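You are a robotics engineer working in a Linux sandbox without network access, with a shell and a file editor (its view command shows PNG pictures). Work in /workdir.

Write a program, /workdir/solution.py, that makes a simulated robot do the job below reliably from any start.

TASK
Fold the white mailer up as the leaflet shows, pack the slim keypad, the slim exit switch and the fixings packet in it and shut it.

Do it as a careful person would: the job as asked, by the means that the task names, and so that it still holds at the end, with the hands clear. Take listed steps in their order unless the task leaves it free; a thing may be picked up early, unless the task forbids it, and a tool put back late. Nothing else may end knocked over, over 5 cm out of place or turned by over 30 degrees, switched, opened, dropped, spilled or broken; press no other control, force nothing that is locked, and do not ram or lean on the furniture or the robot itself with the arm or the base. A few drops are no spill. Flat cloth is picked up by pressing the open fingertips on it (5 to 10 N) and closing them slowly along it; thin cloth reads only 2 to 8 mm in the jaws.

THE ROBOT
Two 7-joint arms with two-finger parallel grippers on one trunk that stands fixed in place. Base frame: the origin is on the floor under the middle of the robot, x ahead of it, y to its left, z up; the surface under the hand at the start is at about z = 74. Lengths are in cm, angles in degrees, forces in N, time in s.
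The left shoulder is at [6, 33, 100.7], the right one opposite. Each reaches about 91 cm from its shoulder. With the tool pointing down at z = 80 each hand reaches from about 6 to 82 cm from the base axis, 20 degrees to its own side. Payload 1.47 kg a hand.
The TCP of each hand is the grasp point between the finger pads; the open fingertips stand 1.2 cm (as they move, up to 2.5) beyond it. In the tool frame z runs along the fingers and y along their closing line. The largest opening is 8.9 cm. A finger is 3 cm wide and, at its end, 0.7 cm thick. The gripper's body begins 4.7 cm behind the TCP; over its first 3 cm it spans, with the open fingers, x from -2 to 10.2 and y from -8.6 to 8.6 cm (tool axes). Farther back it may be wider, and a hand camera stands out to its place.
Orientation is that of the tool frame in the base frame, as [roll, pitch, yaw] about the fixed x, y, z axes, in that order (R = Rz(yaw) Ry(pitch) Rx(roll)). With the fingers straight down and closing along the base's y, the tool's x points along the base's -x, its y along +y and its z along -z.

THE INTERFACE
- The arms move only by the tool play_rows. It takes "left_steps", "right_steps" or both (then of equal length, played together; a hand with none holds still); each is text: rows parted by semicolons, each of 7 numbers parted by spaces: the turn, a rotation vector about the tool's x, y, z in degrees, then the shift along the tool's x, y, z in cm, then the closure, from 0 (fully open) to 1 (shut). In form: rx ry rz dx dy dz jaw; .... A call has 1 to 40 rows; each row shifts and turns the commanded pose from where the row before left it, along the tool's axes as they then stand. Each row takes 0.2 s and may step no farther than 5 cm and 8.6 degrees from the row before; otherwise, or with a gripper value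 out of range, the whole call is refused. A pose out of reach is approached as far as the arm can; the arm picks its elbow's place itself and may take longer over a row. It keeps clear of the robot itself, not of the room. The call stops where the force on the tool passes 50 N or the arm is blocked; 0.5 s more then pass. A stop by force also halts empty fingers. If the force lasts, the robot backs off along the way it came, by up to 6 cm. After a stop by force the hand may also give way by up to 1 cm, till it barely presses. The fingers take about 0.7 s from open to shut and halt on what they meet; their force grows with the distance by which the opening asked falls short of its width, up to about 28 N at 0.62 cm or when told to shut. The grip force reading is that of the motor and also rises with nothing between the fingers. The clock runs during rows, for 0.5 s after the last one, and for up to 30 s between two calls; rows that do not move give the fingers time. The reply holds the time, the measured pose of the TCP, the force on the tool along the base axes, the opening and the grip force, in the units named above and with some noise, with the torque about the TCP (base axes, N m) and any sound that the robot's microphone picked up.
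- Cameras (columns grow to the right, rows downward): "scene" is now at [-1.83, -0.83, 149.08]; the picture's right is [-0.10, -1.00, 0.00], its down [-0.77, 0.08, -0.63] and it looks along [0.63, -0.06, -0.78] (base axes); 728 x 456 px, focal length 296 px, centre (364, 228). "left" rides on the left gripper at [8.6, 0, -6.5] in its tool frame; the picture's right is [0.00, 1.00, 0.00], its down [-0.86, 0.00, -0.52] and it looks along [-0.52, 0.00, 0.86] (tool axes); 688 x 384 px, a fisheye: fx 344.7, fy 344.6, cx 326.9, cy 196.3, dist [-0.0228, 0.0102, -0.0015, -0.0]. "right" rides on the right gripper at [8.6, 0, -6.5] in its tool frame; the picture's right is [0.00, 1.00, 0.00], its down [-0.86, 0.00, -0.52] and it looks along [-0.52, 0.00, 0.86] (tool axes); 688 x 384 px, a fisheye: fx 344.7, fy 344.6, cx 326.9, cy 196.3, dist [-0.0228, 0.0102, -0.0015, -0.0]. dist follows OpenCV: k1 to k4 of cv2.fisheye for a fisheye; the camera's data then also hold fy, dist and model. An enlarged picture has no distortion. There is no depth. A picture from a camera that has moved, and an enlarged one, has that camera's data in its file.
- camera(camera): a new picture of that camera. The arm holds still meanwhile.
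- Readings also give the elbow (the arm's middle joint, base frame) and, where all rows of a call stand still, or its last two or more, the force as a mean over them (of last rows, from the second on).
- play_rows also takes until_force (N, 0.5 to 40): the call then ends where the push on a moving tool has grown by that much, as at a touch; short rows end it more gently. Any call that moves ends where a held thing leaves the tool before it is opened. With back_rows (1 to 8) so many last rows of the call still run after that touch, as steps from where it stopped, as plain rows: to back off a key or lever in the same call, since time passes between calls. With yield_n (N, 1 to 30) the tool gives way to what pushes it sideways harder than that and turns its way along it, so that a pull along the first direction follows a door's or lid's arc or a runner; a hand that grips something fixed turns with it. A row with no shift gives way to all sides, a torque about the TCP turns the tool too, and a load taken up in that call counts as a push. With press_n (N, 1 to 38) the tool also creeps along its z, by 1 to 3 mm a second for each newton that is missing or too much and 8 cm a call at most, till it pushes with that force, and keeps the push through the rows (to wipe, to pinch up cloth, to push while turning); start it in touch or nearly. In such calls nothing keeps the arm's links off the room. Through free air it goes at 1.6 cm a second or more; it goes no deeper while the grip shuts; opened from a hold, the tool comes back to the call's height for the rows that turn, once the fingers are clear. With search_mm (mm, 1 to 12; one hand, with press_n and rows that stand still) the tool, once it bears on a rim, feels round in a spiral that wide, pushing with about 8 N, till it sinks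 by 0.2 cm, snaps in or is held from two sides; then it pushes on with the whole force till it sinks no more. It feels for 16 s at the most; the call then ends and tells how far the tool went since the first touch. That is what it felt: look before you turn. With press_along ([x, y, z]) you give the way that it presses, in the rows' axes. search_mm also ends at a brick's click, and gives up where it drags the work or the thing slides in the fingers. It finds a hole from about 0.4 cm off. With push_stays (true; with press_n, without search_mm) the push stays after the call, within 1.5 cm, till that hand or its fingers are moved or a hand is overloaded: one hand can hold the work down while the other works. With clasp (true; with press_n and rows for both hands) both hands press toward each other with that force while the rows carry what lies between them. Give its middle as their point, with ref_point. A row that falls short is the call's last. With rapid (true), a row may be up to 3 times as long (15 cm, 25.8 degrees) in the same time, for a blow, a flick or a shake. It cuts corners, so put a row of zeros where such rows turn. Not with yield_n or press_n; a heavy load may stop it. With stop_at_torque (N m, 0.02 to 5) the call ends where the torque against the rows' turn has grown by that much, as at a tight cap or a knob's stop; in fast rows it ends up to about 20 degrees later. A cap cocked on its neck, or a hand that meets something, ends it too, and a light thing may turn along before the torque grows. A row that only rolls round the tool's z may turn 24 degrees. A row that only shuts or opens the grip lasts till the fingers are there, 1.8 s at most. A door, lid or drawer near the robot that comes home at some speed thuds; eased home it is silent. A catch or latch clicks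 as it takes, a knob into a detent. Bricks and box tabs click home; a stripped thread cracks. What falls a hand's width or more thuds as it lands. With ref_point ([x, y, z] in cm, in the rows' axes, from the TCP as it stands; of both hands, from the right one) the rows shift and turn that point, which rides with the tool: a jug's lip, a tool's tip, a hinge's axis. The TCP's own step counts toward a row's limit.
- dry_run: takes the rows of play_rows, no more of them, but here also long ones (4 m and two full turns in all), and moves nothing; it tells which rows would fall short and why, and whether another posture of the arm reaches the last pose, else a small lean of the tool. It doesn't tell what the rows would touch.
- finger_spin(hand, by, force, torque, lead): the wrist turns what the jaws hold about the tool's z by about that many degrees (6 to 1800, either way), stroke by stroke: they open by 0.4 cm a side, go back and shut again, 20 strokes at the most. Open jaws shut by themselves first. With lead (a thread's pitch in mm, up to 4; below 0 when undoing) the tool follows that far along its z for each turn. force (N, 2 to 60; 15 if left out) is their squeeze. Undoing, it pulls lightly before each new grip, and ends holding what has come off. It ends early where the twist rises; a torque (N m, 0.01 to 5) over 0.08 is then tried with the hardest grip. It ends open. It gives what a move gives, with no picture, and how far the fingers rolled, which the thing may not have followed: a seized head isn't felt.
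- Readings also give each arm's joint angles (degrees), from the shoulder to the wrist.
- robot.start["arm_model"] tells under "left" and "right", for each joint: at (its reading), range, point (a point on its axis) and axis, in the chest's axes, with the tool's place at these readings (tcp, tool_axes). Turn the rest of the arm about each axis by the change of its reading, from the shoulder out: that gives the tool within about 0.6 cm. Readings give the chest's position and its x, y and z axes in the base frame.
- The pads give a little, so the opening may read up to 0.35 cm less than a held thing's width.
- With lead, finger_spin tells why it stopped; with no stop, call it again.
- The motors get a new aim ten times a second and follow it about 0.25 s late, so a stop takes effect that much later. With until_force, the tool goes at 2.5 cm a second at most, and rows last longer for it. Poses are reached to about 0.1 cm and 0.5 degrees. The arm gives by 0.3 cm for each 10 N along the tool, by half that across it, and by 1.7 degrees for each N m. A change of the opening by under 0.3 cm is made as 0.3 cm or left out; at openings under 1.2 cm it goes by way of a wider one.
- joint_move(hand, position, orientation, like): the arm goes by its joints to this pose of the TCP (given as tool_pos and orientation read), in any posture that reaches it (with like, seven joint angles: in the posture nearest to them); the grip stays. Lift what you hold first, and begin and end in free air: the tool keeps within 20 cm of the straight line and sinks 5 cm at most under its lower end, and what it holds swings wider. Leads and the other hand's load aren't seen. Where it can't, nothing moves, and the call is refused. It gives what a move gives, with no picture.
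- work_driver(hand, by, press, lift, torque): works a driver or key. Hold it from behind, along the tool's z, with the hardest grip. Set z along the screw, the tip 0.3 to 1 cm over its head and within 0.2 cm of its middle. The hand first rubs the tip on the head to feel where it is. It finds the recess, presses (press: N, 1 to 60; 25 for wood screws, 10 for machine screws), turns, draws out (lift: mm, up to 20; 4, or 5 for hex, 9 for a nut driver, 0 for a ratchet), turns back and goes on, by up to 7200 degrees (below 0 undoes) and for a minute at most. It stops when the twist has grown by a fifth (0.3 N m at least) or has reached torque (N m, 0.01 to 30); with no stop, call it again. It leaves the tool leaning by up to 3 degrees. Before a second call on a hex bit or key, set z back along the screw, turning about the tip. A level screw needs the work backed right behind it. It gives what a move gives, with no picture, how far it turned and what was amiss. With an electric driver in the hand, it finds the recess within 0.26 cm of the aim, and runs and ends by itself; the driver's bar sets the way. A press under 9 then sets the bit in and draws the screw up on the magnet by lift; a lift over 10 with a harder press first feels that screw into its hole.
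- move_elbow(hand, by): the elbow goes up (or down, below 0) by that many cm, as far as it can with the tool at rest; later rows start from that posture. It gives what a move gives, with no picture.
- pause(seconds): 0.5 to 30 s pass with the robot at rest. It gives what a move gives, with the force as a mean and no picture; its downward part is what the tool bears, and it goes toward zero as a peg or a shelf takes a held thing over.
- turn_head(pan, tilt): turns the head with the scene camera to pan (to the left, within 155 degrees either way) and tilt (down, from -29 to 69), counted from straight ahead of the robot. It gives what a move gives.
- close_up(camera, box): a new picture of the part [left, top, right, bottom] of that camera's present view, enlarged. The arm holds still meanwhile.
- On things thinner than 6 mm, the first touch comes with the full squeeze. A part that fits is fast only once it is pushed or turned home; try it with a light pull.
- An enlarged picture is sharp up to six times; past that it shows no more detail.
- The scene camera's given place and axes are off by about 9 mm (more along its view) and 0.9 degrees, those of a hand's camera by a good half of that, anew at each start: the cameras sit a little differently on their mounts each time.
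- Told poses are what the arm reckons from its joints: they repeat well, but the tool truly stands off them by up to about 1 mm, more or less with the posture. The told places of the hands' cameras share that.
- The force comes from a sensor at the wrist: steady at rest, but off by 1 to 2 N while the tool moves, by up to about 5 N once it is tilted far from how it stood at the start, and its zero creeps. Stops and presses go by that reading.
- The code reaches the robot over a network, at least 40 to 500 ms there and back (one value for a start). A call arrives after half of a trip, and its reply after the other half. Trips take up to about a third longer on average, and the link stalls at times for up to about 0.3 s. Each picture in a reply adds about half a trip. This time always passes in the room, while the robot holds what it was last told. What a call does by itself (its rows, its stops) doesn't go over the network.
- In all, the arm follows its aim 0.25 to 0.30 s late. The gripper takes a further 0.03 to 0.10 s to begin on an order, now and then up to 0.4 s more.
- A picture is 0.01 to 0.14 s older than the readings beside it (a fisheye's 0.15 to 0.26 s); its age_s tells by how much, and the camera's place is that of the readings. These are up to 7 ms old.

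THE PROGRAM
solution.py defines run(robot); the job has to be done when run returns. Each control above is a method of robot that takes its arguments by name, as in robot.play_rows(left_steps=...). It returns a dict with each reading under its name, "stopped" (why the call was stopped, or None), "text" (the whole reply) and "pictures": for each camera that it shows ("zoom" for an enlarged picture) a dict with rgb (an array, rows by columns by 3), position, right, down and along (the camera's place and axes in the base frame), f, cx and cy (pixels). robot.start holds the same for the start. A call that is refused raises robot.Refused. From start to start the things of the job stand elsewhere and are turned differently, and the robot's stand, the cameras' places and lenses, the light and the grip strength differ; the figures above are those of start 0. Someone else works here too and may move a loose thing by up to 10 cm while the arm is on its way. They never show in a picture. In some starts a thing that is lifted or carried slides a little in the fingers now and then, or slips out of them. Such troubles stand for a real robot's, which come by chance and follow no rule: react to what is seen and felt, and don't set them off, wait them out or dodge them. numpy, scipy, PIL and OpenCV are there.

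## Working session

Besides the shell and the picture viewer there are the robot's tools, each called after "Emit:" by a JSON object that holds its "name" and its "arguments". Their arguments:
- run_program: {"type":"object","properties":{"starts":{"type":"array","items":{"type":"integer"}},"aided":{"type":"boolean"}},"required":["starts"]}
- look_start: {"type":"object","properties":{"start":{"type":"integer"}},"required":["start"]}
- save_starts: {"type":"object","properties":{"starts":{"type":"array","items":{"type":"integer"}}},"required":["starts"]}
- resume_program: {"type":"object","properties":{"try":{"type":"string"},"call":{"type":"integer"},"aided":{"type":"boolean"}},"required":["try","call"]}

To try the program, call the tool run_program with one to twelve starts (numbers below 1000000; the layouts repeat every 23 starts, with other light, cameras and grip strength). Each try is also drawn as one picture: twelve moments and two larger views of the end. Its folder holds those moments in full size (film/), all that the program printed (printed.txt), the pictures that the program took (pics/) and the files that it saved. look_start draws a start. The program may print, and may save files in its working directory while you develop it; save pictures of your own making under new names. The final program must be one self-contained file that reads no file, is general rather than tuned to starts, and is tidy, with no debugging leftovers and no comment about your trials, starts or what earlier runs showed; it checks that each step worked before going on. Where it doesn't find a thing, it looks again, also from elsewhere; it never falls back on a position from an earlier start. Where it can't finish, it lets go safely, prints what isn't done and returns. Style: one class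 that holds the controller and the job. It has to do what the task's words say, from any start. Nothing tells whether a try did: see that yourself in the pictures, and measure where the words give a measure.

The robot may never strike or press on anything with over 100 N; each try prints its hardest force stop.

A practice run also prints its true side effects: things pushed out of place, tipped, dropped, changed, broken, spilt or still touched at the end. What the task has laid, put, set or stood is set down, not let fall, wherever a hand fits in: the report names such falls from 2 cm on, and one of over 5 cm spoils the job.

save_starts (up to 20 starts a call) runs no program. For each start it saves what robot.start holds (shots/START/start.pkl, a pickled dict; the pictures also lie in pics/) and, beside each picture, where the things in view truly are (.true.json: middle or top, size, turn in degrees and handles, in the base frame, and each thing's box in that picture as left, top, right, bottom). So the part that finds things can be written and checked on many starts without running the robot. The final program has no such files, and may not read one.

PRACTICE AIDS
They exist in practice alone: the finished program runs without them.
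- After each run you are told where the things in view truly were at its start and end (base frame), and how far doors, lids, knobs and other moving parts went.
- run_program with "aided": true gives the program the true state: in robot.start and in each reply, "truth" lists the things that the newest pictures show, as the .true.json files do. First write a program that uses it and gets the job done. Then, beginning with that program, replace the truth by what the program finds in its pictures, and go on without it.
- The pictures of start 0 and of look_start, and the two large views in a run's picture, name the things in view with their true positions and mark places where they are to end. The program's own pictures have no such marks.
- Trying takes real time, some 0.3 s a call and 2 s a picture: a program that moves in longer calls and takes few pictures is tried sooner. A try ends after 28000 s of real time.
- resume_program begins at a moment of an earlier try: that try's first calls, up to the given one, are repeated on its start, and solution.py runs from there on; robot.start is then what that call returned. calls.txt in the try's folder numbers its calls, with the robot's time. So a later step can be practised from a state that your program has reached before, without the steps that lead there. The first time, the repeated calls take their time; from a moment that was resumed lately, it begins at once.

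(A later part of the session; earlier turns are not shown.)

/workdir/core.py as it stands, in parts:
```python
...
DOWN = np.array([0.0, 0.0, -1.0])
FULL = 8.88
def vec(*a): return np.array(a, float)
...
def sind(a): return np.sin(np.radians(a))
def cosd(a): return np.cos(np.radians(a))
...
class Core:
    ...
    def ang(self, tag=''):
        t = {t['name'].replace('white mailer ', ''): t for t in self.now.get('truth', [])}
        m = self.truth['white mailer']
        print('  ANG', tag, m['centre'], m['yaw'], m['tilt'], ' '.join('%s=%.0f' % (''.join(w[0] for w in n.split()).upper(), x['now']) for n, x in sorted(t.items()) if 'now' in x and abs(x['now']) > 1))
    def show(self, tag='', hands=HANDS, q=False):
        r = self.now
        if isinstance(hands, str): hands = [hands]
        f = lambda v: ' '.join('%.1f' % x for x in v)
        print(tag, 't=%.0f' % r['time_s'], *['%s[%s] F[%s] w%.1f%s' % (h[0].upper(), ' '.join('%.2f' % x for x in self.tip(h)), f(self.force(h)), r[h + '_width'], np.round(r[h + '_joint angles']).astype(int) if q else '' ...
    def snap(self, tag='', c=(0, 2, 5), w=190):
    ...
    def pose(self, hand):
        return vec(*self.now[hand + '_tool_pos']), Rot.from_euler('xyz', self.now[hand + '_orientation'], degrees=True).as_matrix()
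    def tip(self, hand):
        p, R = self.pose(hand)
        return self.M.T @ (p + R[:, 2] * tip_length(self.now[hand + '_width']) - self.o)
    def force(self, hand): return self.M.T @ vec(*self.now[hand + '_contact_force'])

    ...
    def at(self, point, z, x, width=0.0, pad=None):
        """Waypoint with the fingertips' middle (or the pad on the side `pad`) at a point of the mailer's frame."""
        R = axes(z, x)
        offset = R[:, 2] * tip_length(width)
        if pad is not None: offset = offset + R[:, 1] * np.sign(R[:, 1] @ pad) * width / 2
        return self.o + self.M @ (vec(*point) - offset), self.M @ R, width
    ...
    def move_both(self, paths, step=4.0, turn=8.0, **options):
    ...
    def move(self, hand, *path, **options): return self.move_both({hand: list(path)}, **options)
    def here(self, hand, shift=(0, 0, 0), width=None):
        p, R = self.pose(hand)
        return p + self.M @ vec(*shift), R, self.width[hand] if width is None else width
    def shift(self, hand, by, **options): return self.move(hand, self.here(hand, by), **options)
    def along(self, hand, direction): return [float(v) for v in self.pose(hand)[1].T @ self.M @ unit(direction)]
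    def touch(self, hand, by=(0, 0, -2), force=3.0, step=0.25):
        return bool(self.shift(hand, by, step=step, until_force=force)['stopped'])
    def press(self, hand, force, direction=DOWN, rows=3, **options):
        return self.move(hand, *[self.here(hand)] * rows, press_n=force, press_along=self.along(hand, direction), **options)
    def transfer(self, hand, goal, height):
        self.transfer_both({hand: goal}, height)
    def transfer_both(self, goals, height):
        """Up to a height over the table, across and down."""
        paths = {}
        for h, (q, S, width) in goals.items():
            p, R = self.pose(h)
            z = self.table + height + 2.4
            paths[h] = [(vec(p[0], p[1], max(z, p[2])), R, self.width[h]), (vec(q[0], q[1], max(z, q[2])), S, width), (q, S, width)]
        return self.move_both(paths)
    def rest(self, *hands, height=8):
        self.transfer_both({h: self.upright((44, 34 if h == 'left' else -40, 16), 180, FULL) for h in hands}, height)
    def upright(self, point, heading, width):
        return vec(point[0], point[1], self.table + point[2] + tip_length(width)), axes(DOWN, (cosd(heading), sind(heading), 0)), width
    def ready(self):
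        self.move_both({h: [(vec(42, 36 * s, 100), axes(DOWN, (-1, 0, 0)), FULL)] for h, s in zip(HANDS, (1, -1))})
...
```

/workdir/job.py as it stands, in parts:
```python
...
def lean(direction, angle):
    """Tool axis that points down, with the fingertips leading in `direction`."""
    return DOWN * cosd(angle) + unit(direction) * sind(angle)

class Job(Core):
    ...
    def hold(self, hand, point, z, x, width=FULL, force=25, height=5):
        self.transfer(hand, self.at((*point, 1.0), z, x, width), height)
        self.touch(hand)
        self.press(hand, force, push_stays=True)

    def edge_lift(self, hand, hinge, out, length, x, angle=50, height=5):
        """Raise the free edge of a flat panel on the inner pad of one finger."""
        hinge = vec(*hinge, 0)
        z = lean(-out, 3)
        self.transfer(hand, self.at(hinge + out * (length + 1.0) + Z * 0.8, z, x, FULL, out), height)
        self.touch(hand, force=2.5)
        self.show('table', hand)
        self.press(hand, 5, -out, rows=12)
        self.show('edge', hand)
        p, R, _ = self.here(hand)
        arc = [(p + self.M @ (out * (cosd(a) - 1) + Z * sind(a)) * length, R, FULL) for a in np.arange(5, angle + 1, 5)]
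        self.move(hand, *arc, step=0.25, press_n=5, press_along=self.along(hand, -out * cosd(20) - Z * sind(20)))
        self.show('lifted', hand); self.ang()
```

```bash
cd /workdir; cat runs/014_start0/calls.txt | tr '\n' ';'; python3 - <<'E'
s=open('job.py').read()
a=s.index('    def edge_lift(')
s=s[:a]+'''    def catch_edge(self, hand, edge, out, x, height=5):
        """Set the inner pad of one open finger against the free edge of a flat panel."""
        self.transfer(hand, self.at(vec(*edge, 0.7) + out, lean(-out, 3), x, FULL, out), height)
        self.touch(hand, force=2.5)
        self.press(hand, 4, -out, rows=12)
        self.show('edge', hand)
    def swing(self, hand, out, radius, angles, force=4):
        for a, b in zip(angles, angles[1:]):
            p, R, w = self.here(hand)
            arc = [(p + self.M @ (out * (cosd(c) - cosd(a)) + Z * (sind(c) - sind(a))) * radius, R, w) for c in np.linspace(a, b, 4)[1:]]
            self.move(hand, *arc, step=0.35, press_n=force, press_along=self.along(hand, -out * cosd((a + b) / 2) - Z * sind((a + b) / 2)))
            self.show('swing %d' % b, hand); self.ang()
'''
open('job.py','w').write(s)
E
cat > solution.py <<'E'
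import sys; sys.path.insert(0,'/workdir')
from job import *
def run(robot):
    j=Job(robot)
    j.transfer('right',j.at((6,20,4),DOWN,U,FULL),4)
    j.hold('left',(-6.5,-0.5),lean(U,10),-U,force=28); j.show('hold',q=True)
    j.catch_edge('right',(3,29.7),V,U,height=2)
    j.swing('right',V,23.5,[0,10,20,30,40,50,60,67])
    j.show('',q=True)
    j.snap(c=(0,10,10))
E
```

```text
1 2.1 s play_rows;2 6.4 s joint_move;3 10.7 s joint_move;4 15.2 s play_rows;5 17.4 s play_rows;6 21.6 s play_rows;7 23.3 s play_rows;8 25.3 s play_rows;9 28.3 s play_rows;10 30.0 s play_rows;11 31.8 s play_rows;12 33.2 s play_rows;13 37.0 s play_rows;14 38.0 s play_rows;15 39.6 s play_rows;16 41.3 s play_rows;17 43.1 s play_rows;18 44.5 s play_rows;19 45.9 s play_rows;20 47.0 s play_rows;21 50.5 s play_rows;22 53.0 s play_rows;23 54.7 s play_rows;24 56.1 s play_rows;25 57.6 s play_rows;26 59.4 s play_rows;27 62.6 s play_rows;28 67.4 s play_rows;29 67.7 s camera;30 68.2 s close_up;
```

Emit:
{"name": "resume_program", "arguments": {"try": "014_start0", "call": 20, "aided": true}}

```text
start 0: the program ran to its end; ended at 96 s after 16 calls; force stops 0; side effects: mb box is still touched; picture: runs/015_start0/film.png
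truly, at the start (base frame, cm): white mailer middle [54.0, -1.3, 74.1], turned -93.0 degrees; slim keypad middle [58.5, 37.0, 74.8], turned 156.0 degrees; white mailer inside top [54.4, -1.4, 74.3], turned -93.0 degrees; slim exit switch middle [47.3, -33.1, 74.8], turned -26.0 degrees; fixings packet middle [67.3, -23.6, 74.8], turned -59.0 degrees; white mailer right inner wall middle [52.8, -21.4, 74.1], turned to 0.0 degrees (shut 90.0, open 0.0); white mailer right wall top middle [53.0, -18.1, 74.1], turned to 0.0 degrees (shut 90.0, open 0.0); white mailer right outer wall middle [53.2, -14.7, 74.1], turned to 0.0 degrees (shut 90.0, open 0.0); white mailer right front ear middle [44.2, -13.5, 74.1], turned to -0.0 degrees (shut 90.0, open 0.0); white mailer right back ear middle [62.3, -14.6, 74.1], turned to 0.0 degrees (shut 90.0, open 0.0); white mailer front wall middle [44.8, -0.8, 74.1], turned to 0.0 degrees (shut 90.0, open 0.0); white mailer right lid wing middle [71.6, -13.9, 74.1], turned to 0.0 degrees (shut 90.0, open 0.0); white mailer left front ear middle [45.7, 11.9, 74.1], turned to -0.0 degrees (shut 90.0, open 0.0); white mailer back wall middle [63.2, -1.9, 74.1], turned to -0.0 degrees (shut 90.0, open 0.0); white mailer left outer wall middle [54.8, 12.0, 74.1], turned to 0.0 degrees (shut 90.0, open 0.0); white mailer left wall top middle [55.0, 15.4, 74.1], turned to 0.0 degrees (shut 90.0, open 0.0)
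truly, at the end (base frame, cm): white mailer middle [44.9, -6.7, 74.1], turned -91.0 degrees; slim keypad middle [58.5, 37.0, 74.8], turned 156.0 degrees; white mailer inside top [45.3, -6.7, 74.3], turned -91.0 degrees; slim exit switch middle [50.1, -46.0, 74.8], turned 90.0 degrees; fixings packet middle [67.3, -23.6, 74.8], turned -60.0 degrees; white mailer left outer wall middle [45.2, 6.7, 74.2], turned to 0.0 degrees (shut 90.0, open 0.0); white mailer left wall top middle [45.3, 10.1, 74.2], turned to -0.0 degrees (shut 90.0, open 0.0); white mailer left front ear middle [36.1, 6.2, 74.2], turned to 0.0 degrees (shut 90.0, open 0.0); white mailer front wall middle [35.8, -6.5, 74.2], turned to 0.0 degrees (shut 90.0, open 0.0); white mailer left back ear middle [54.3, 5.9, 74.2], turned to 0.0 degrees (shut 90.0, open 0.0); white mailer back wall middle [54.2, -6.9, 74.1], turned to -0.0 degrees (shut 90.0, open 0.0); white mailer left inner wall middle [45.3, 13.4, 74.2], turned to 0.0 degrees (shut 90.0, open 0.0); white mailer right back ear middle [53.8, -19.6, 74.2], turned to 0.0 degrees (shut 90.0, open 0.0); white mailer left lid wing middle [63.5, 4.4, 74.2], turned to -0.1 degrees (shut 90.0, open 0.0); white mailer right outer wall middle [44.7, -20.1, 74.2], turned to 0.0 degrees (shut 90.0, open 0.0); white mailer lid middle [63.2, -7.1, 74.2], turned to 0.7 degrees (shut 90.0, open 0.0)
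truly, parts that move: white mailer right inner wall turns from 90 (shut) to 0 (open) degrees: 0 at the start, 0 to 0 on the way, 0 at the end; white mailer right wall top turns from 90 (shut) to 0 (open) degrees: 0 at the start, 0 to 0 on the way, -0 at the end; white mailer right outer wall turns from 90 (shut) to 0 (open) degrees: 0 at the start, 0 to 0 on the way, 0 at the end; white mailer right front ear turns from 90 (shut) to 0 (open) degrees: -0 at the start, -0 to -0 on the way, 0 at the end; white mailer right back ear turns from 90 (shut) to 0 (open) degrees: 0 at the start, 0 to 0 on the way, 0 at the end; white mailer front wall turns from 90 (shut) to 0 (open) degrees: 0 at the start, 0 to 0 on the way, 0 at the end; white mailer right lid wing turns from 90 (shut) to 0 (open) degrees: 0 at the start, -0.1 to 0 on the way, -0.1 at the end; white mailer left front ear turns from 90 (shut) to 0 (open) degrees: -0 at the start, -0 to -0 on the way, 0 at the end
hold t=66 L[-6.52 -0.41 0.51] F[-8.3 -7.3 27.8] w9.0[  9  28  29 125 -12  25 134] R[5.98 19.97 4.07] F[0.1 0.5 -0.2] w8.9[  4  42  19  88 -16  52 119]
edge t=73 R[2.99 25.31 0.31] F[0.3 0.8 1.1] w8.9
swing 10 t=76 R[3.15 24.82 4.34] F[2.0 3.6 0.0] w8.9
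  ANG  [44.9, -6.7, 74.1] -91.0 0 BW=5 L=6 TF=2
swing 20 t=80 R[3.17 23.72 8.22] F[1.3 3.2 -0.5] w8.9
  ANG  [44.9, -6.7, 74.1] -91.0 0 BW=11 L=11 TF=3
swing 30 t=83 R[2.99 21.60 11.83] F[0.2 0.2 -0.2] w8.9
  ANG  [44.9, -6.7, 74.1] -91.0 0 
swing 40 t=86 R[2.97 17.33 13.90] F[0.3 0.2 -0.3] w8.9
  ANG  [44.9, -6.7, 74.1] -91.0 0 
swing 50 t=89 R[3.00 12.68 15.03] F[0.6 0.4 -0.2] w8.9
  ANG  [44.9, -6.7, 74.1] -91.0 0 
swing 60 t=92 R[2.96 7.87 15.26] F[0.1 0.3 0.0] w8.9
  ANG  [44.9, -6.7, 74.1] -91.0 0 
swing 67 t=95 R[2.96 4.48 14.91] F[-0.1 0.4 0.1] w8.9
  ANG  [44.9, -6.7, 74.1] -91.0 0 
 t=95 L[-6.41 -0.34 0.52] F[-6.2 -5.6 27.3] w9.0[  9  28  29 125 -12  25 133] R[2.96 4.48 14.91] F[-0.1 0.4 0.1] w8.9[  7  11  22 115  -3  58 121]
  ANG  [44.9, -6.7, 74.1] -91.0 0
```

```bash
cd /workdir; python3 - <<'E'
s=open('job.py').read()
a=s.index('    def catch_edge(')
s=s[:a]+'''    def crack(self, hand, hinge, out, length, x, angle=42, height=5):
        """Lift the free edge of a flat panel on the inner pad of one open finger, so that it stays a little off the table."""
        self.transfer(hand, self.at(vec(*hinge, 0.7) + out * (length + 1), lean(-out, 3), x, FULL, out), height)
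        self.touch(hand, force=2.5)
        self.press(hand, 7, -out, rows=10)
        self.show('edge', hand)
        p, R, _ = self.here(hand)
        arc = [p + self.M @ (out * (cosd(a) - 1) + Z * sind(a)) * length for a in np.linspace(0, angle, 8)]
        self.move(hand, *[(q, R, FULL) for q in arc[1:]], step=0.4)
        self.show('cracked', hand); self.ang()
        self.move(hand, (arc[-1] + self.M @ out * length * (1.15 - cosd(angle)), R, FULL), (p + self.M @ (out * 0.8 + Z * 0.15), R, FULL), step=1.2)
        self.ang('rest')
    def swing(self, hand, out, radius, angles, force=4):
        for a, b in zip(angles, angles[1:]):
            p, R, w = self.here(hand)
            arc = [(p + self.M @ (out * (cosd(c) - cosd(a)) + Z * (sind(c) - sind(a))) * radius, R, w) for c in np.linspace(a, b, 4)[1:]]
            self.move(hand, *arc, step=0.35, press_n=force, press_along=self.along(hand, -out * cosd((a + b) / 2) - Z * sind((a + b) / 2)))
            self.show('swing %d' % b, hand); self.ang()
    def overfold(self, hand, hinge, out, start, tilt, radius=4.3):
        def spot(a, gap=0.1):
            t = tilt * np.clip((125 - a) / 45, 0, 1)
            p = vec(*hinge, 0.1) + (out * cosd(a) + Z * sind(a)) * radius + (out * sind(a) - Z * cosd(a)) * gap
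            return self.at(p + 1.5 * (out * cosd(t) - Z * sind(t)), lean(-out, t), out)
        angles = np.linspace(start, 160, 10)
        self.move(hand, *[spot(a) for a in angles], step=0.6, turn=3)
        self.show('160', hand); self.ang()
        self.touch(hand, (0, 0, -1.4), force=9, step=0.15)
        self.show('flat', hand); self.ang()
        self.move(hand, *[spot(a) for a in np.linspace(160, 70, 10)], step=0.6, turn=3)
        self.ang('back')

    def raise_back(self):
        self.transfer('right', self.at((7, 22, 4), DOWN, U, FULL), 4)
        self.hold('left', (-6.5, 15), lean(U, 10), -U, force=25)
        self.crack('right', (6, 24.23), V, 5.5, U, height=2)
        self.press('right', 3, -V, rows=8)
        self.show('again', 'right')
        self.swing('right', V, 5.5, [18, 40, 60, 80])
        self.move('right', self.at((6, 24.33, 4), DOWN, U, FULL, V), step=0.5)
        self.move('right', *[self.at((6, 24.33, 3.3), DOWN, U, w, V) for w in np.linspace(FULL, 0, 10)], *[self.at((6, 24.23, 3.3), DOWN, U)] * 2)
        self.show('pinch'); self.ang()
        self.hold('left', (-20, 0), lean(U, 10), -U, force=28, height=3)
        def carry(a):
            t = max(0, a - 90)
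            z = lean(V, t)
            return self.at(vec(6, 6.15, 0.1) + (V * cosd(a) + Z * sind(a)) * 17.95 - z * 3.2, z, U)
        for a, b in ((10, 40), (50, 90), (100, 125), (115, 75)):
            self.move('right', *[carry(c) for c in np.linspace(a, b, 5)], step=1.5, turn=4)
            self.show('carry %d' % b, 'right', q=True); self.ang()
        self.move('right', *[self.here('right', width=4)] * 3, self.here('right', (0, 0, 5), 4))
        self.snap('released', (0, 8, 10))
        self.move('right', self.at((0, 22, 25), DOWN, V), self.at((0, 22, 5), DOWN, V), self.at((0, 14, 4), lean(-V, 17), V))
        self.ang('behind')
        self.overfold('right', (0, 6.15), V, 60, 25)
        self.snap('', (0, 8, 10))
'''
open('job.py','w').write(s)
E
cat > solution.py <<'E'
import sys; sys.path.insert(0,'/workdir')
from job import *
def run(robot):
    j=Job(robot)
    j.raise_back()
E
```

```text
(no output)
```

Emit:
{"name": "resume_program", "arguments": {"try": "014_start0", "call": 20, "aided": true}}

```text
start 0: the program ran to its end; ended at 135 s after 30 calls; force stops 1, the hardest at 84 N; side effects: mb box left inner is still touched; picture: runs/016_start0/film.png
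truly, at the start (base frame, cm): white mailer middle [54.0, -1.3, 74.1], turned -93.0 degrees; slim keypad middle [58.5, 37.0, 74.8], turned 156.0 degrees; white mailer inside top [54.4, -1.4, 74.3], turned -93.0 degrees; slim exit switch middle [47.3, -33.1, 74.8], turned -26.0 degrees; fixings packet middle [67.3, -23.6, 74.8], turned -59.0 degrees; white mailer right inner wall middle [52.8, -21.4, 74.1], turned to 0.0 degrees (shut 90.0, open 0.0); white mailer right wall top middle [53.0, -18.1, 74.1], turned to 0.0 degrees (shut 90.0, open 0.0); white mailer right outer wall middle [53.2, -14.7, 74.1], turned to 0.0 degrees (shut 90.0, open 0.0); white mailer right front ear middle [44.2, -13.5, 74.1], turned to -0.0 degrees (shut 90.0, open 0.0); white mailer right back ear middle [62.3, -14.6, 74.1], turned to 0.0 degrees (shut 90.0, open 0.0); white mailer front wall middle [44.8, -0.8, 74.1], turned to 0.0 degrees (shut 90.0, open 0.0); white mailer right lid wing middle [71.6, -13.9, 74.1], turned to 0.0 degrees (shut 90.0, open 0.0); white mailer left front ear middle [45.7, 11.9, 74.1], turned to -0.0 degrees (shut 90.0, open 0.0); white mailer back wall middle [63.2, -1.9, 74.1], turned to -0.0 degrees (shut 90.0, open 0.0); white mailer left outer wall middle [54.8, 12.0, 74.1], turned to 0.0 degrees (shut 90.0, open 0.0); white mailer left wall top middle [55.0, 15.4, 74.1], turned to 0.0 degrees (shut 90.0, open 0.0)
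truly, at the end (base frame, cm): white mailer middle [45.0, -6.5, 74.2], turned -92.0 degrees; slim keypad middle [58.5, 37.0, 74.8], turned 156.0 degrees; white mailer inside top [45.4, -6.5, 74.3], turned -92.0 degrees; slim exit switch middle [50.1, -46.0, 74.8], turned 90.0 degrees; fixings packet middle [67.3, -23.7, 74.8], turned -60.0 degrees; white mailer left inner wall middle [45.5, 13.6, 74.1], turned to 0.2 degrees (shut 90.0, open 0.0); white mailer left wall top middle [45.5, 10.3, 74.1], turned to -0.2 degrees (shut 90.0, open 0.0); white mailer back wall middle [54.2, -6.8, 74.2], turned to -0.0 degrees (shut 90.0, open 0.0); white mailer left outer wall middle [45.3, 6.9, 74.2], turned to -0.0 degrees (shut 90.0, open 0.0); white mailer lid middle [63.2, -7.1, 74.2], turned to 0.0 degrees (shut 90.0, open 0.0); white mailer left front ear middle [36.3, 6.5, 74.2], turned to 0.0 degrees (shut 90.0, open 0.0); white mailer left back ear middle [54.4, 5.9, 74.2], turned to 0.1 degrees (shut 90.0, open 0.0); white mailer right back ear middle [53.6, -19.5, 74.2], turned to 0.0 degrees (shut 90.0, open 0.0); white mailer left lid wing middle [63.6, 4.4, 74.2], turned to 0.1 degrees (shut 90.0, open 0.0); white mailer right lid wing middle [63.0, -18.5, 74.2], turned to 0.0 degrees (shut 90.0, open 0.0); white mailer right outer wall middle [44.6, -19.9, 74.2], turned to 0.0 degrees (shut 90.0, open 0.0)
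truly, parts that move: white mailer right inner wall turns from 90 (shut) to 0 (open) degrees: 0 at the start, 0 to 0 on the way, 0 at the end; white mailer right wall top turns from 90 (shut) to 0 (open) degrees: 0 at the start, 0 to 0 on the way, -0 at the end; white mailer right outer wall turns from 90 (shut) to 0 (open) degrees: 0 at the start, 0 to 0 on the way, 0 at the end; white mailer right front ear turns from 90 (shut) to 0 (open) degrees: -0 at the start, -0 to -0 on the way, 0 at the end; white mailer right back ear turns from 90 (shut) to 0 (open) degrees: 0 at the start, 0 to 0 on the way, 0 at the end; white mailer front wall turns from 90 (shut) to 0 (open) degrees: 0 at the start, 0 to 0 on the way, 0 at the end; white mailer right lid wing turns from 90 (shut) to 0 (open) degrees: 0 at the start, 0 to 0 on the way, 0 at the end; white mailer left front ear turns from 90 (shut) to 0 (open) degrees: -0 at the start, -0 to -0 on the way, 0 at the end
edge t=73 R[6.14 25.28 0.33] F[0.2 5.7 -0.4] w8.9
cracked t=76 R[5.97 23.57 3.96] F[0.5 0.3 -0.2] w8.9
  ANG  [44.9, -6.5, 74.2] -92.0 0 
  ANG rest [44.9, -6.5, 74.2] -92.0 0 
again t=81 R[6.23 25.22 0.39] F[0.2 0.5 0.0] w8.9
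swing 40 t=84 R[6.21 22.81 1.48] F[0.3 0.5 0.2] w8.9
  ANG  [44.9, -6.5, 74.2] -92.0 0 
swing 60 t=86 R[6.17 20.55 1.79] F[0.3 0.4 0.0] w8.9
  ANG  [44.9, -6.5, 74.2] -92.0 0 
swing 80 t=88 R[6.22 18.31 1.08] F[0.4 0.6 -0.3] w8.9
  ANG  [44.9, -6.5, 74.2] -92.0 0 
pinch t=93 L[-6.31 15.26 0.53] F[-3.8 -5.5 24.8] w9.0 R[5.94 24.19 3.41] F[0.1 0.0 -0.2] w0.0
  ANG  [45.0, -6.5, 74.2] -92.0 0 
   STOP stopped in row 8 (left hand): the force on the tool passed its limit at 84 N (the readings are from after the stop); the
carry 40 t=101 R[6.04 19.95 14.81] F[0.2 0.3 0.5] w0.0[  7  33  16  82  -9  67 115]
  ANG  [44.9, -6.5, 74.2] -92.0 0 
carry 90 t=105 R[5.95 6.07 21.22] F[0.4 0.2 0.0] w0.0[  7   4  18 110  -2  65 117]
  ANG  [44.9, -6.5, 74.2] -92.0 0 
carry 125 t=109 R[6.11 -5.92 17.44] F[-0.8 -1.5 0.3] w0.0[  8 -38  36 163  -6  22 139]
  ANG  [44.9, -6.5, 74.2] -92.0 0 
carry 75 t=112 R[5.91 10.79 20.73] F[0.0 0.0 0.0] w0.0[  4  13  20 101  -5  66 116]
  ANG  [44.9, -6.5, 74.2] -92.0 0 
  ANG released [44.9, -6.5, 74.2] -92.0 0 
  ANG behind [44.9, -6.5, 74.2] -92.0 0 
160 t=127 R[-0.07 3.58 1.73] F[0.2 0.6 -0.2] w0.0
  ANG  [44.9, -6.5, 74.2] -92.0 0 
flat t=130 R[-0.01 3.62 0.33] F[-0.1 -0.0 0.8] w0.0
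  ANG  [44.9, -6.5, 74.2] -92.0 0 
  ANG back [45.0, -6.5, 74.2] -92.0 0 
  ANG  [45.0, -6.5, 74.2] -92.0 0
```

```bash
cd /workdir; python3 - <<'E'
s=open('core.py').read()
a=s.index('    def transfer_both(');b=s.index('    def rest(')
s=s[:a]+'''    def transfer_both(self, goals, height):
        """Up to a height over the table, across and down; the last of the way gently."""
        low = {h: [self.here(h, (0, 0, 2.0))] for h in goals if self.tip(h)[2] < 1.5 or np.linalg.norm(self.force(h)) > 6}
        if low: self.move_both(low, step=1.5)
        paths = {}
        for h, (q, S, width) in goals.items():
            p, R = self.pose(h)
            z = self.table + height + 2.4
            over = max(z, q[2])
            paths[h] = [(vec(p[0], p[1], max(z, p[2])), R, self.width[h]), (vec(q[0], q[1], over), S, width)]
            paths[h] += [(vec(q[0], q[1], min(over, q[2] + rise)), S, width) for rise in (3.0, 1.4, 0.5, 0.0)]
        return self.move_both(paths)
'''+s[b:]
open('core.py','w').write(s)
E
grep -n "" runs/016_start0/calls.txt | head -30 | tr '\n' ';'
cat > solution.py <<'E'
import sys; sys.path.insert(0,'/workdir')
from job import *
def run(robot):
    j=Job(robot); h='right'; out=V
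    j.transfer('right', j.at((7, 22, 4), DOWN, U, FULL), 4)
    j.hold('left', (-6.5, 15), lean(U, 10), -U, force=25)
    def tf(): return [round(t['now']) for t in j.now['truth'] if 'tuck' in t['name']]
    def st(): return '[%.2f %.2f|%.1f %.1f]%s'%(*j.tip(h)[1:],*j.force(h)[1:],tf())
    for tilt,pre,down in [(3,7,0),(3,4,0),(3,0.1,2),(3,0.18,2),(1.5,0.12,3),(6,0.12,2),(10,0.12,2)]:
        j.transfer(h, j.at((5,30.5,0.7), lean(-out, tilt), U, FULL, out), 1)
        j.touch(h, force=2.5); o='%g %g %g '%(tilt,pre,down)+st()
        j.press(h, pre if not down else 3.5, -out, rows=10); o+=st()
        if down:
            v0=j.tip(h)[1]
            j.shift(h,(0,0.3,0)); j.press(h,down)
            j.shift(h,(0,v0-pre+0.05-j.tip(h)[1],0),step=0.12,press_n=down,press_along=j.along(h,DOWN)); o+=st()
        p,R,_=j.here(h)
        last=0
        for a in (5,12,24):
            j.shift(h,(out*(cosd(a)-cosd(last))+Z*(sind(a)-sind(last)))*5.5,step=0.3); last=a; o+=st()
        print(o)
        j.shift(h,(0,1,1.0)); j.move(h,j.at((5,28.5,3),lean(-out,3),U,FULL,out),j.at((5,28.5,0.7),lean(-out,3),U,FULL,out),step=1); j.touch(h)
    j.ang()
E
```

```text
1:1 2.1 s play_rows;2:2 6.4 s joint_move;3:3 10.7 s joint_move;4:4 15.2 s play_rows;5:5 17.4 s play_rows;6:6 21.6 s play_rows;7:7 23.3 s play_rows;8:8 25.3 s play_rows;9:9 28.3 s play_rows;10:10 30.0 s play_rows;11:11 31.8 s play_rows;12:12 33.2 s play_rows;13:13 37.0 s play_rows;14:14 38.0 s play_rows;15:15 39.6 s play_rows;16:16 41.3 s play_rows;17:17 43.1 s play_rows;18:18 44.5 s play_rows;19:19 45.9 s play_rows;20:20 47.0 s play_rows;21:21 55.0 s play_rows;22:22 63.5 s play_rows;23:23 65.1 s play_rows;24:24 66.5 s play_rows;25:25 68.1 s play_rows;26:26 70.0 s play_rows;27:27 72.8 s play_rows;28:28 76.5 s play_rows;29:29 78.5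 s play_rows;30:30 80.9 s play_rows;
```

Emit:
{"name": "resume_program", "arguments": {"try": "014_start0", "call": 20, "aided": true}}

```text
start 0: the program ran to its end; ended at 205 s after 88 calls; force stops 0; side effects: mb box back is still touched; mb box lid is still touched; mb box flap is still touched; picture: runs/017_start0/film.png
truly, at the start (base frame, cm): white mailer middle [54.0, -1.3, 74.1], turned -93.0 degrees; slim keypad middle [58.5, 37.0, 74.8], turned 156.0 degrees; white mailer inside top [54.4, -1.4, 74.3], turned -93.0 degrees; slim exit switch middle [47.3, -33.1, 74.8], turned -26.0 degrees; fixings packet middle [67.3, -23.6, 74.8], turned -59.0 degrees; white mailer right inner wall middle [52.8, -21.4, 74.1], turned to 0.0 degrees (shut 90.0, open 0.0); white mailer right wall top middle [53.0, -18.1, 74.1], turned to 0.0 degrees (shut 90.0, open 0.0); white mailer right outer wall middle [53.2, -14.7, 74.1], turned to 0.0 degrees (shut 90.0, open 0.0); white mailer right front ear middle [44.2, -13.5, 74.1], turned to -0.0 degrees (shut 90.0, open 0.0); white mailer right back ear middle [62.3, -14.6, 74.1], turned to 0.0 degrees (shut 90.0, open 0.0); white mailer front wall middle [44.8, -0.8, 74.1], turned to 0.0 degrees (shut 90.0, open 0.0); white mailer right lid wing middle [71.6, -13.9, 74.1], turned to 0.0 degrees (shut 90.0, open 0.0); white mailer left front ear middle [45.7, 11.9, 74.1], turned to -0.0 degrees (shut 90.0, open 0.0); white mailer back wall middle [63.2, -1.9, 74.1], turned to -0.0 degrees (shut 90.0, open 0.0); white mailer left outer wall middle [54.8, 12.0, 74.1], turned to 0.0 degrees (shut 90.0, open 0.0); white mailer left wall top middle [55.0, 15.4, 74.1], turned to 0.0 degrees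 (shut 90.0, open 0.0)
truly, at the end (base frame, cm): white mailer middle [44.9, -6.5, 74.2], turned -92.0 degrees; slim keypad middle [58.5, 37.0, 74.8], turned 156.0 degrees; white mailer inside top [45.3, -6.6, 74.3], turned -92.0 degrees; slim exit switch middle [50.1, -46.0, 74.8], turned 90.0 degrees; fixings packet middle [67.3, -23.7, 74.8], turned -60.0 degrees; white mailer tuck flap middle [71.9, -7.5, 74.2], turned to 0.0 degrees (shut 90.0, open 0.0); white mailer left lid wing middle [63.7, 4.3, 74.2], turned to 0.2 degrees (shut 90.0, open 0.0); white mailer lid middle [63.2, -7.2, 74.1], turned to 0.0 degrees (shut 90.0, open 0.0); white mailer left back ear middle [54.5, 5.9, 74.2], turned to 0.1 degrees (shut 90.0, open 0.0); white mailer back wall middle [54.2, -6.9, 74.1], turned to -0.0 degrees (shut 90.0, open 0.0); white mailer right lid wing middle [62.9, -18.6, 74.2], turned to 0.0 degrees (shut 90.0, open 0.0); white mailer left outer wall middle [45.4, 6.9, 74.2], turned to 0.0 degrees (shut 90.0, open 0.0); white mailer right back ear middle [53.6, -19.6, 74.2], turned to 0.0 degrees (shut 90.0, open 0.0); white mailer left wall top middle [45.5, 10.2, 74.2], turned to -0.0 degrees (shut 90.0, open 0.0); white mailer left inner wall middle [45.7, 13.6, 74.2], turned to 0.0 degrees (shut 90.0, open 0.0); white mailer left front ear middle [36.3, 6.5, 74.2], turned to 0.0 degrees (shut 90.0, open 0.0)
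truly, parts that move: white mailer right inner wall turns from 90 (shut) to 0 (open) degrees: 0 at the start, 0 to 0 on the way, 0 at the end; white mailer right wall top turns from 90 (shut) to 0 (open) degrees: 0 at the start, 0 to 0 on the way, -0 at the end; white mailer right outer wall turns from 90 (shut) to 0 (open) degrees: 0 at the start, 0 to 0 on the way, 0 at the end; white mailer right front ear turns from 90 (shut) to 0 (open) degrees: -0 at the start, -0 to -0 on the way, 0 at the end; white mailer right back ear turns from 90 (shut) to 0 (open) degrees: 0 at the start, 0 to 0 on the way, 0 at the end; white mailer front wall turns from 90 (shut) to 0 (open) degrees: 0 at the start, 0 to 0 on the way, 0 at the end; white mailer right lid wing turns from 90 (shut) to 0 (open) degrees: 0 at the start, 0 to 0 on the way, 0 at the end; white mailer left front ear turns from 90 (shut) to 0 (open) degrees: -0 at the start, -0 to -0 on the way, 0 at the end
3 7 0 [26.11 0.31|1.0 0.3][0][25.28 0.36|6.8 -0.3][1][25.25 0.74|6.2 -1.4][5][25.13 1.29|6.7 -2.6][10][24.54 2.52|0.4 -0.4][0]
3 4 0 [26.21 0.32|0.3 0.1][0][25.25 0.29|0.6 1.4][0][25.23 0.62|3.0 -1.3][3][25.11 1.44|0.2 -0.3][1][24.84 2.57|0.5 -0.2][1]
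3 0.1 2 [26.10 0.28|-0.2 0.5][0][25.21 0.35|4.2 -0.5][1][25.23 0.25|5.3 0.9][0][25.16 0.62|6.1 -1.1][4][25.05 1.19|5.1 -1.9][10][24.53 2.38|0.6 -0.4][0]
3 0.18 2 [26.17 0.28|0.3 0.2][0][25.46 0.29|0.8 1.4][0][25.47 0.26|2.2 2.7][0][25.25 0.60|0.2 0.0][0][25.18 1.29|0.5 0.3][0][24.94 2.42|0.5 0.0][0]
1.5 0.12 3 [26.08 0.24|0.2 -0.1][0][25.32 0.21|0.7 0.7][0][25.34 0.17|1.6 2.5][0][25.22 0.39|0.2 0.0][1][25.09 1.11|0.2 -0.1][1][24.69 2.17|0.2 -0.2][1]
6 0.12 2 [26.26 0.56|0.5 1.2][0][25.59 0.55|1.3 1.4][0][25.64 0.54|1.8 2.4][0][25.44 0.85|0.6 -0.1][0][25.37 1.57|0.3 -0.3][0][24.97 2.69|0.5 0.5][0]
   TEXT right hand out of reach, approached as far as the arm can: row 2 (row 2: the arm is stretched; short by 0.4 cm and 1.0 degrees)
10 0.12 2 [25.86 0.79|-0.2 2.0][0][25.24 0.74|3.7 0.9][0][25.27 0.76|1.3 2.5][0][25.20 1.11|3.5 -0.3][3][24.97 1.72|0.7 0.2][0][24.71 2.88|0.4 0.5][0]
  ANG  [44.9, -6.5, 74.2] -92.0 0
```

```bash
cd /workdir; cat > solution.py <<'E'
import sys; sys.path.insert(0,'/workdir')
from job import *
def run(robot):
    j=Job(robot); h='right'; out=V
    j.transfer('right', j.at((7, 22, 4), DOWN, U, FULL), 4)
    j.hold('left', (-6.5, 15), lean(U, 10), -U, force=35)
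    def tf(): return [round(t['now']) for t in j.now['truth'] if 'tuck' in t['name']]
    def st(): return '[%.2f %.2f|%.1f %.1f]%s'%(*j.tip(h)[1:],*j.force(h)[1:],tf())
    for tilt,pre,angs in [(3,10,(4,8,12,16,20,24)),(3,15,(4,8,12,16,20,24)),(3,15,(10,20,25,30,35,40,50,60))]:
        j.transfer(h, j.at((4,30.3,0.7), lean(-out, tilt), U, FULL, out), 1)
        j.touch(h, force=2.5); o='%g %g '%(tilt,pre)+st()
        j.press(h, pre, -out, rows=10); o+=st()
        last=0
        for a in angs:
            m=(a+last)/2
            j.shift(h,(out*(cosd(a)-cosd(last))+Z*(sind(a)-sind(last)))*5.5,step=0.2,press_n=pre,press_along=j.along(h,-out*cosd(m)-Z*sind(m))); last=a; o+=st()
        print(o)
        j.shift(h,(0,3,0.0)); print('rest',tf())
        if a>30: break
        j.move(h,j.at((4,28.5,3),lean(-out,3),U,FULL,out),j.at((4,28.5,0.7),lean(-out,3),U,FULL,out),step=1); j.touch(h)
    j.ang(); j.cam=robot.camera(camera='right')
E
```

```text
(no output)
```

Emit:
{"name": "resume_program", "arguments": {"try": "014_start0", "call": 20, "aided": true}}

```text
start 0: the program ran to its end; ended at 130 s after 43 calls; force stops 0; side effects: mb box back is still touched; mb box lid is still touched; mb box flap is still touched; picture: runs/018_start0/film.png
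truly, at the start (base frame, cm): white mailer middle [54.0, -1.3, 74.1], turned -93.0 degrees; slim keypad middle [58.5, 37.0, 74.8], turned 156.0 degrees; white mailer inside top [54.4, -1.4, 74.3], turned -93.0 degrees; slim exit switch middle [47.3, -33.1, 74.8], turned -26.0 degrees; fixings packet middle [67.3, -23.6, 74.8], turned -59.0 degrees; white mailer right inner wall middle [52.8, -21.4, 74.1], turned to 0.0 degrees (shut 90.0, open 0.0); white mailer right wall top middle [53.0, -18.1, 74.1], turned to 0.0 degrees (shut 90.0, open 0.0); white mailer right outer wall middle [53.2, -14.7, 74.1], turned to 0.0 degrees (shut 90.0, open 0.0); white mailer right front ear middle [44.2, -13.5, 74.1], turned to -0.0 degrees (shut 90.0, open 0.0); white mailer right back ear middle [62.3, -14.6, 74.1], turned to 0.0 degrees (shut 90.0, open 0.0); white mailer front wall middle [44.8, -0.8, 74.1], turned to 0.0 degrees (shut 90.0, open 0.0); white mailer right lid wing middle [71.6, -13.9, 74.1], turned to 0.0 degrees (shut 90.0, open 0.0); white mailer left front ear middle [45.7, 11.9, 74.1], turned to -0.0 degrees (shut 90.0, open 0.0); white mailer back wall middle [63.2, -1.9, 74.1], turned to -0.0 degrees (shut 90.0, open 0.0); white mailer left outer wall middle [54.8, 12.0, 74.1], turned to 0.0 degrees (shut 90.0, open 0.0); white mailer left wall top middle [55.0, 15.4, 74.1], turned to 0.0 degrees (shut 90.0, open 0.0)
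truly, at the end (base frame, cm): white mailer middle [44.5, -6.0, 74.2], turned -95.0 degrees; slim keypad middle [58.5, 37.0, 74.8], turned 156.0 degrees; white mailer inside top [44.9, -6.0, 74.3], turned -95.0 degrees; slim exit switch middle [50.1, -46.0, 74.8], turned 90.0 degrees; fixings packet middle [67.3, -23.6, 74.8], turned -60.0 degrees; white mailer tuck flap middle [69.2, -8.0, 76.8], turned to 76.8 degrees (shut 90.0, open 0.0); white mailer lid middle [62.7, -7.5, 74.1], turned to 0.0 degrees (shut 90.0, open 0.0); white mailer left lid wing middle [63.7, 3.9, 74.2], turned to 0.3 degrees (shut 90.0, open 0.0); white mailer left back ear middle [54.6, 5.9, 74.2], turned to 0.3 degrees (shut 90.0, open 0.0); white mailer right lid wing middle [61.8, -18.9, 74.2], turned to 0.0 degrees (shut 90.0, open 0.0); white mailer back wall middle [53.7, -6.8, 74.1], turned to -0.0 degrees (shut 90.0, open 0.0); white mailer right back ear middle [52.5, -19.4, 74.2], turned to 0.0 degrees (shut 90.0, open 0.0); white mailer left outer wall middle [45.6, 7.4, 74.2], turned to 0.0 degrees (shut 90.0, open 0.0); white mailer left wall top middle [45.9, 10.7, 74.2], turned to -0.0 degrees (shut 90.0, open 0.0); white mailer left inner wall middle [46.1, 14.1, 74.2], turned to 0.0 degrees (shut 90.0, open 0.0); white mailer right outer wall middle [43.4, -19.4, 74.2], turned to 0.1 degrees (shut 90.0, open 0.0)
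truly, parts that move: white mailer right inner wall turns from 90 (shut) to 0 (open) degrees: 0 at the start, 0 to 0 on the way, 0 at the end; white mailer right wall top turns from 90 (shut) to 0 (open) degrees: 0 at the start, 0 to 0 on the way, -0 at the end; white mailer right outer wall turns from 90 (shut) to 0 (open) degrees: 0 at the start, 0 to 0.1 on the way, 0.1 at the end; white mailer right front ear turns from 90 (shut) to 0 (open) degrees: -0 at the start, -0 to -0 on the way, 0 at the end; white mailer right back ear turns from 90 (shut) to 0 (open) degrees: 0 at the start, 0 to 0 on the way, 0 at the end; white mailer front wall turns from 90 (shut) to 0 (open) degrees: 0 at the start, 0 to 0 on the way, 0 at the end; white mailer right lid wing turns from 90 (shut) to 0 (open) degrees: 0 at the start, 0 to 0 on the way, 0 at the end; white mailer left front ear turns from 90 (shut) to 0 (open) degrees: -0 at the start, -0 to -0 on the way, 0 at the end
3 10 [25.92 0.27|0.6 1.0][0][25.14 0.51|10.8 -0.3][3][25.13 0.83|9.5 -0.8][6][25.04 1.18|9.4 -1.2][10][24.97 1.52|9.8 -1.7][13][24.87 1.81|9.4 -2.0][16][24.70 2.27|9.9 -1.4][22][24.52 2.65|9.4 -0.5][26]
rest [7]
3 15 [25.88 0.30|0.2 0.2][6][24.78 0.83|13.3 1.6][12][24.65 1.04|12.1 0.8][14][24.51 1.50|12.7 1.2][19][24.34 1.94|13.1 1.1][24][24.15 2.26|13.5 1.5][28][23.95 2.64|13.4 3.1][33][23.70 3.03|11.4 3.0][38]
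rest [14]
3 15 [25.86 0.31|0.0 0.0][8][24.45 0.91|13.1 2.3][16][24.04 1.79|12.2 2.1][25][23.54 2.68|12.2 3.3][36][23.14 3.16|11.1 3.9][42][22.75 3.55|11.0 5.6][49][21.96 3.59|7.7 4.7][59][21.06 3.45|5.0 3.1][69][19.32 2.98|6.9 0.8][88][17.90 2.67|8.9 2.7][118]
rest [77]
  ANG  [44.5, -6.0, 74.2] -95.0 0 TF=77
```

```bash
cd /workdir; python3 - <<'E'
s=open('job.py').read()
a=s.index('    def crack(')
s=s[:a]+'''    def edge_lift(self, hand, hinge, out, length, x, force=11, height=5):
        """Raise the free edge of a flat panel on the inner pad of one open finger."""
        self.transfer(hand, self.at(vec(*hinge, 0.7) + out * (length + 0.8), lean(-out, 3), x, FULL, out), height)
        self.touch(hand, force=2.5)
        self.press(hand, force, -out, rows=9)
        self.show('edge', hand)
        for a, b in ((0, 20), (20, 42)):
            p, R, w = self.here(hand)
            arc = [(p + self.M @ (out * (cosd(c) - cosd(a)) + Z * (sind(c) - sind(a))) * length, R, w) for c in np.linspace(a, b, 4)[1:]]
            self.move(hand, *arc, step=0.3, press_n=force, press_along=self.along(hand, -out * cosd(a / 2 + b / 4) - Z * sind(a / 2 + b / 4)))
            self.show('swing %d' % b, hand); self.ang()

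    def raise_back(self):
        self.transfer('right', self.at((8, 24, 4), DOWN, U, FULL), 4)
        self.hold('left', (-2, 14), lean(U, 12), -U, force=32)
        self.edge_lift('right', (5.5, 24.23), V, 5.5, U, height=2)
        self.move('right', self.at((5.5, 24.33, 3.8), DOWN, U, FULL, V), step=0.5)
        self.show('90', 'right'); self.ang()
        self.move('right', *[self.at((5.5, 24.33, 3.3), DOWN, U, w, V) for w in np.linspace(FULL, 0, 10)], *[self.at((5.5, 24.23, 3.3), DOWN, U)] * 2)
        self.show('pinch'); self.ang()
        self.hold('left', (-20, 0), lean(U, 10), -U, force=28, height=3)
        def carry(a, t):
            z = lean(V, t)
            return self.at(vec(5.5, 6.15, 0.1) + (V * cosd(a) + Z * sind(a)) * (18.0 + 0.2 * sind(a)) - z * 3.2, z, U)
        for w in ([(10,0),(20,0),(30,0),(40,0)],[(55,0),(70,0),(80,0),(90,0)],[(100,0),(110,0)],[(120,0)],[(130,5)],[(130,25)],[(115,15),(100,10),(85,5)]):
            self.move('right', *[carry(*c) for c in w], step=1.5, turn=4)
            self.show('carry %s' % (w[-1],), 'right', q=True); self.ang()
        self.move('right', *[self.here('right', width=6)] * 3, self.here('right', (0, 0, 5), 6))
        self.snap('released', (0, 8, 10))
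'''
open('job.py','w').write(s)
E
cat > solution.py <<'E'
import sys; sys.path.insert(0,'/workdir')
from job import *
def run(robot):
    j=Job(robot)
    j.raise_back()
E
```

```text
(no output)
```

Emit:
{"name": "resume_program", "arguments": {"try": "014_start0", "call": 20, "aided": true}}

```text
start 0: the program ran to its end; ended at 116 s after 27 calls; force stops 0; side effects: mb box left inner is still touched; picture: runs/019_start0/film.png
truly, at the start (base frame, cm): white mailer middle [54.0, -1.3, 74.1], turned -93.0 degrees; slim keypad middle [58.5, 37.0, 74.8], turned 156.0 degrees; white mailer inside top [54.4, -1.4, 74.3], turned -93.0 degrees; slim exit switch middle [47.3, -33.1, 74.8], turned -26.0 degrees; fixings packet middle [67.3, -23.6, 74.8], turned -59.0 degrees; white mailer right inner wall middle [52.8, -21.4, 74.1], turned to 0.0 degrees (shut 90.0, open 0.0); white mailer right wall top middle [53.0, -18.1, 74.1], turned to 0.0 degrees (shut 90.0, open 0.0); white mailer right outer wall middle [53.2, -14.7, 74.1], turned to 0.0 degrees (shut 90.0, open 0.0); white mailer right front ear middle [44.2, -13.5, 74.1], turned to -0.0 degrees (shut 90.0, open 0.0); white mailer right back ear middle [62.3, -14.6, 74.1], turned to 0.0 degrees (shut 90.0, open 0.0); white mailer front wall middle [44.8, -0.8, 74.1], turned to 0.0 degrees (shut 90.0, open 0.0); white mailer right lid wing middle [71.6, -13.9, 74.1], turned to 0.0 degrees (shut 90.0, open 0.0); white mailer left front ear middle [45.7, 11.9, 74.1], turned to -0.0 degrees (shut 90.0, open 0.0); white mailer back wall middle [63.2, -1.9, 74.1], turned to -0.0 degrees (shut 90.0, open 0.0); white mailer left outer wall middle [54.8, 12.0, 74.1], turned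 to 0.0 degrees (shut 90.0, open 0.0); white mailer left wall top middle [55.0, 15.4, 74.1], turned to 0.0 degrees (shut 90.0, open 0.0)
truly, at the end (base frame, cm): white mailer middle [44.0, -7.0, 74.2], turned -91.0 degrees; slim keypad middle [58.5, 37.0, 74.8], turned 156.0 degrees; white mailer inside top [44.4, -7.0, 74.3], turned -91.0 degrees; slim exit switch middle [50.1, -46.0, 74.8], turned 90.0 degrees; fixings packet middle [67.3, -23.7, 74.8], turned -60.0 degrees; white mailer left inner wall middle [44.5, 13.2, 74.1], turned to 0.1 degrees (shut 90.0, open 0.0); white mailer left wall top middle [44.4, 9.8, 74.1], turned to 0.0 degrees (shut 90.0, open 0.0); white mailer left outer wall middle [44.3, 6.4, 74.2], turned to -0.2 degrees (shut 90.0, open 0.0); white mailer left back ear middle [53.4, 5.6, 74.2], turned to 0.1 degrees (shut 90.0, open 0.0); white mailer left front ear middle [35.3, 6.0, 74.2], turned to 0.0 degrees (shut 90.0, open 0.0); white mailer left lid wing middle [62.6, 4.1, 74.2], turned to 0.2 degrees (shut 90.0, open 0.0); white mailer back wall middle [53.2, -7.2, 74.2], turned to -0.1 degrees (shut 90.0, open 0.0); white mailer front wall middle [34.9, -6.7, 74.2], turned to -0.0 degrees (shut 90.0, open 0.0); white mailer lid middle [62.3, -7.4, 74.2], turned to 0.1 degrees (shut 90.0, open 0.0); white mailer right back ear middle [52.8, -19.9, 74.2], turned to 0.3 degrees (shut 90.0, open 0.0); white mailer right outer wall middle [43.7, -20.4, 74.2], turned to 0.2 degrees (shut 90.0, open 0.0)
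truly, parts that move: white mailer right inner wall turns from 90 (shut) to 0 (open) degrees: 0 at the start, 0 to 0 on the way, 0 at the end; white mailer right wall top turns from 90 (shut) to 0 (open) degrees: 0 at the start, 0 to 0.1 on the way, 0.1 at the end; white mailer right outer wall turns from 90 (shut) to 0 (open) degrees: 0 at the start, 0 to 0.2 on the way, 0.2 at the end; white mailer right front ear turns from 90 (shut) to 0 (open) degrees: -0 at the start, -0 to 0.3 on the way, 0.3 at the end; white mailer right back ear turns from 90 (shut) to 0 (open) degrees: 0 at the start, 0 to 0.3 on the way, 0.3 at the end; white mailer front wall turns from 90 (shut) to 0 (open) degrees: 0 at the start, 0 to 0 on the way, -0 at the end; white mailer right lid wing turns from 90 (shut) to 0 (open) degrees: 0 at the start, 0 to 0.2 on the way, 0.2 at the end; white mailer left front ear turns from 90 (shut) to 0 (open) degrees: -0 at the start, -0 to -0 on the way, 0 at the end
edge t=75 R[5.68 25.29 0.56] F[0.1 10.5 -0.6] w8.9
swing 20 t=78 R[5.75 24.84 2.26] F[0.9 9.8 -1.1] w8.9
  ANG  [45.0, -6.6, 74.2] -92.0 0 TF=21
swing 42 t=80 R[5.73 23.50 4.23] F[1.3 7.9 1.8] w8.9
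  ANG  [45.0, -6.6, 74.2] -92.0 0 TF=46
90 t=83 R[5.68 20.60 5.30] F[6.1 6.5 18.4] w8.9
  ANG  [45.0, -6.6, 74.2] -92.0 0 TF=81
pinch t=86 L[-1.72 14.25 0.55] F[-6.1 -7.7 30.8] w9.0 R[5.26 23.71 3.29] F[5.2 0.8 23.7] w2.5
  ANG  [45.0, -6.7, 74.2] -91.0 0 TF=104
   STOP stopped in row 10 (right hand): the held thing left the tool; the commanded pose is now the measured one
carry (40, 0) t=98 R[5.47 19.99 14.91] F[0.3 0.2 0.2] w0.0[  7  34  17  80 -10  67 116]
  ANG  [44.0, -7.0, 74.2] -91.0 0 TF=72
carry (90, 0) t=101 R[5.59 6.22 21.50] F[0.1 0.1 -0.1] w0.0[  6   5  20 110  -2  66 117]
  ANG  [44.0, -7.0, 74.2] -91.0 0 
carry (110, 0) t=103 R[5.42 -0.09 20.35] F[0.2 0.1 -0.1] w0.0[  7  -6  20 123   2  62 118]
  ANG  [44.0, -7.0, 74.2] -91.0 0 
carry (120, 0) t=105 R[5.56 -2.98 19.07] F[0.5 0.0 -0.4] w0.0[  8 -10  21 130   4  60 118]
  ANG  [44.0, -7.0, 74.2] -91.0 0 
carry (130, 5) t=106 R[5.43 -5.81 17.19] F[0.1 -0.1 0.3] w0.0[ 10 -17  23 140   5  53 120]
  ANG  [44.0, -7.0, 74.2] -91.0 0 
carry (130, 25) t=108 R[5.57 -6.85 16.93] F[-0.4 -0.8 0.0] w0.0[ 11 -33  31 158   1  32 131]
  ANG  [44.0, -7.0, 74.2] -91.0 0 
carry (85, 5) t=112 R[5.50 7.45 21.40] F[0.3 -0.3 -0.1] w0.0[  2   3  23 113  -4  60 119]
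  ANG  [44.0, -7.0, 74.2] -91.0 0 
  ANG released [44.0, -7.0, 74.2] -91.0 0
```

```bash
cd /workdir; python3 - <<'E'
s=open('job.py').read()
a=s.index('    def edge_lift(');b=s.index('    def raise_back')
s=s[:a]+'''    def swing(self, hand, out, length, a, b, force):
        p, R, w = self.here(hand)
        arc = [(p + self.M @ (out * (cosd(c) - cosd(a)) + Z * (sind(c) - sind(a))) * length, R, w) for c in np.linspace(a, b, 4)[1:]]
        self.move(hand, *arc, step=0.3, press_n=force, press_along=self.along(hand, -out * cosd(a / 2 + b / 4) - Z * sind(a / 2 + b / 4)))
        self.show('swing %d' % b, hand); self.ang()
    def edge_lift(self, hand, hinge, out, length, x, force=11, height=5):
        """Raise the free edge of a flat panel on the inner pad of one open finger."""
        outside = self.at(vec(*hinge, 0.7) + out * (length + 0.8), lean(-out, 3), x, FULL, out)
        self.transfer(hand, outside, height)
        self.touch(hand, force=2.5)
        self.press(hand, force, -out, rows=9)
        self.show('edge', hand)
        self.swing(hand, out, length, 0, 20, force)
        self.swing(hand, out, length, 20, 45, force)
        self.move(hand, self.here(hand, out * 2.2 - Z * 1.2), outside, step=1.0)
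        self.ang('rest')

'''+s[b:]
s=s.replace("(-2, 14)","(-2, 12.5)")
s=s.replace("""        self.move('right', self.at((5.5, 24.33, 3.8)""","""        self.press('right', 7, -V, rows=8); self.show('again', 'right'); self.ang()
        self.swing('right', V, 5.5, 25, 45, 8)
        self.swing('right', V, 5.5, 45, 62, 8)
        self.move('right', self.at((5.5, 24.33, 3.6)""")
open('job.py','w').write(s)
E
```

```text
(no output)
```

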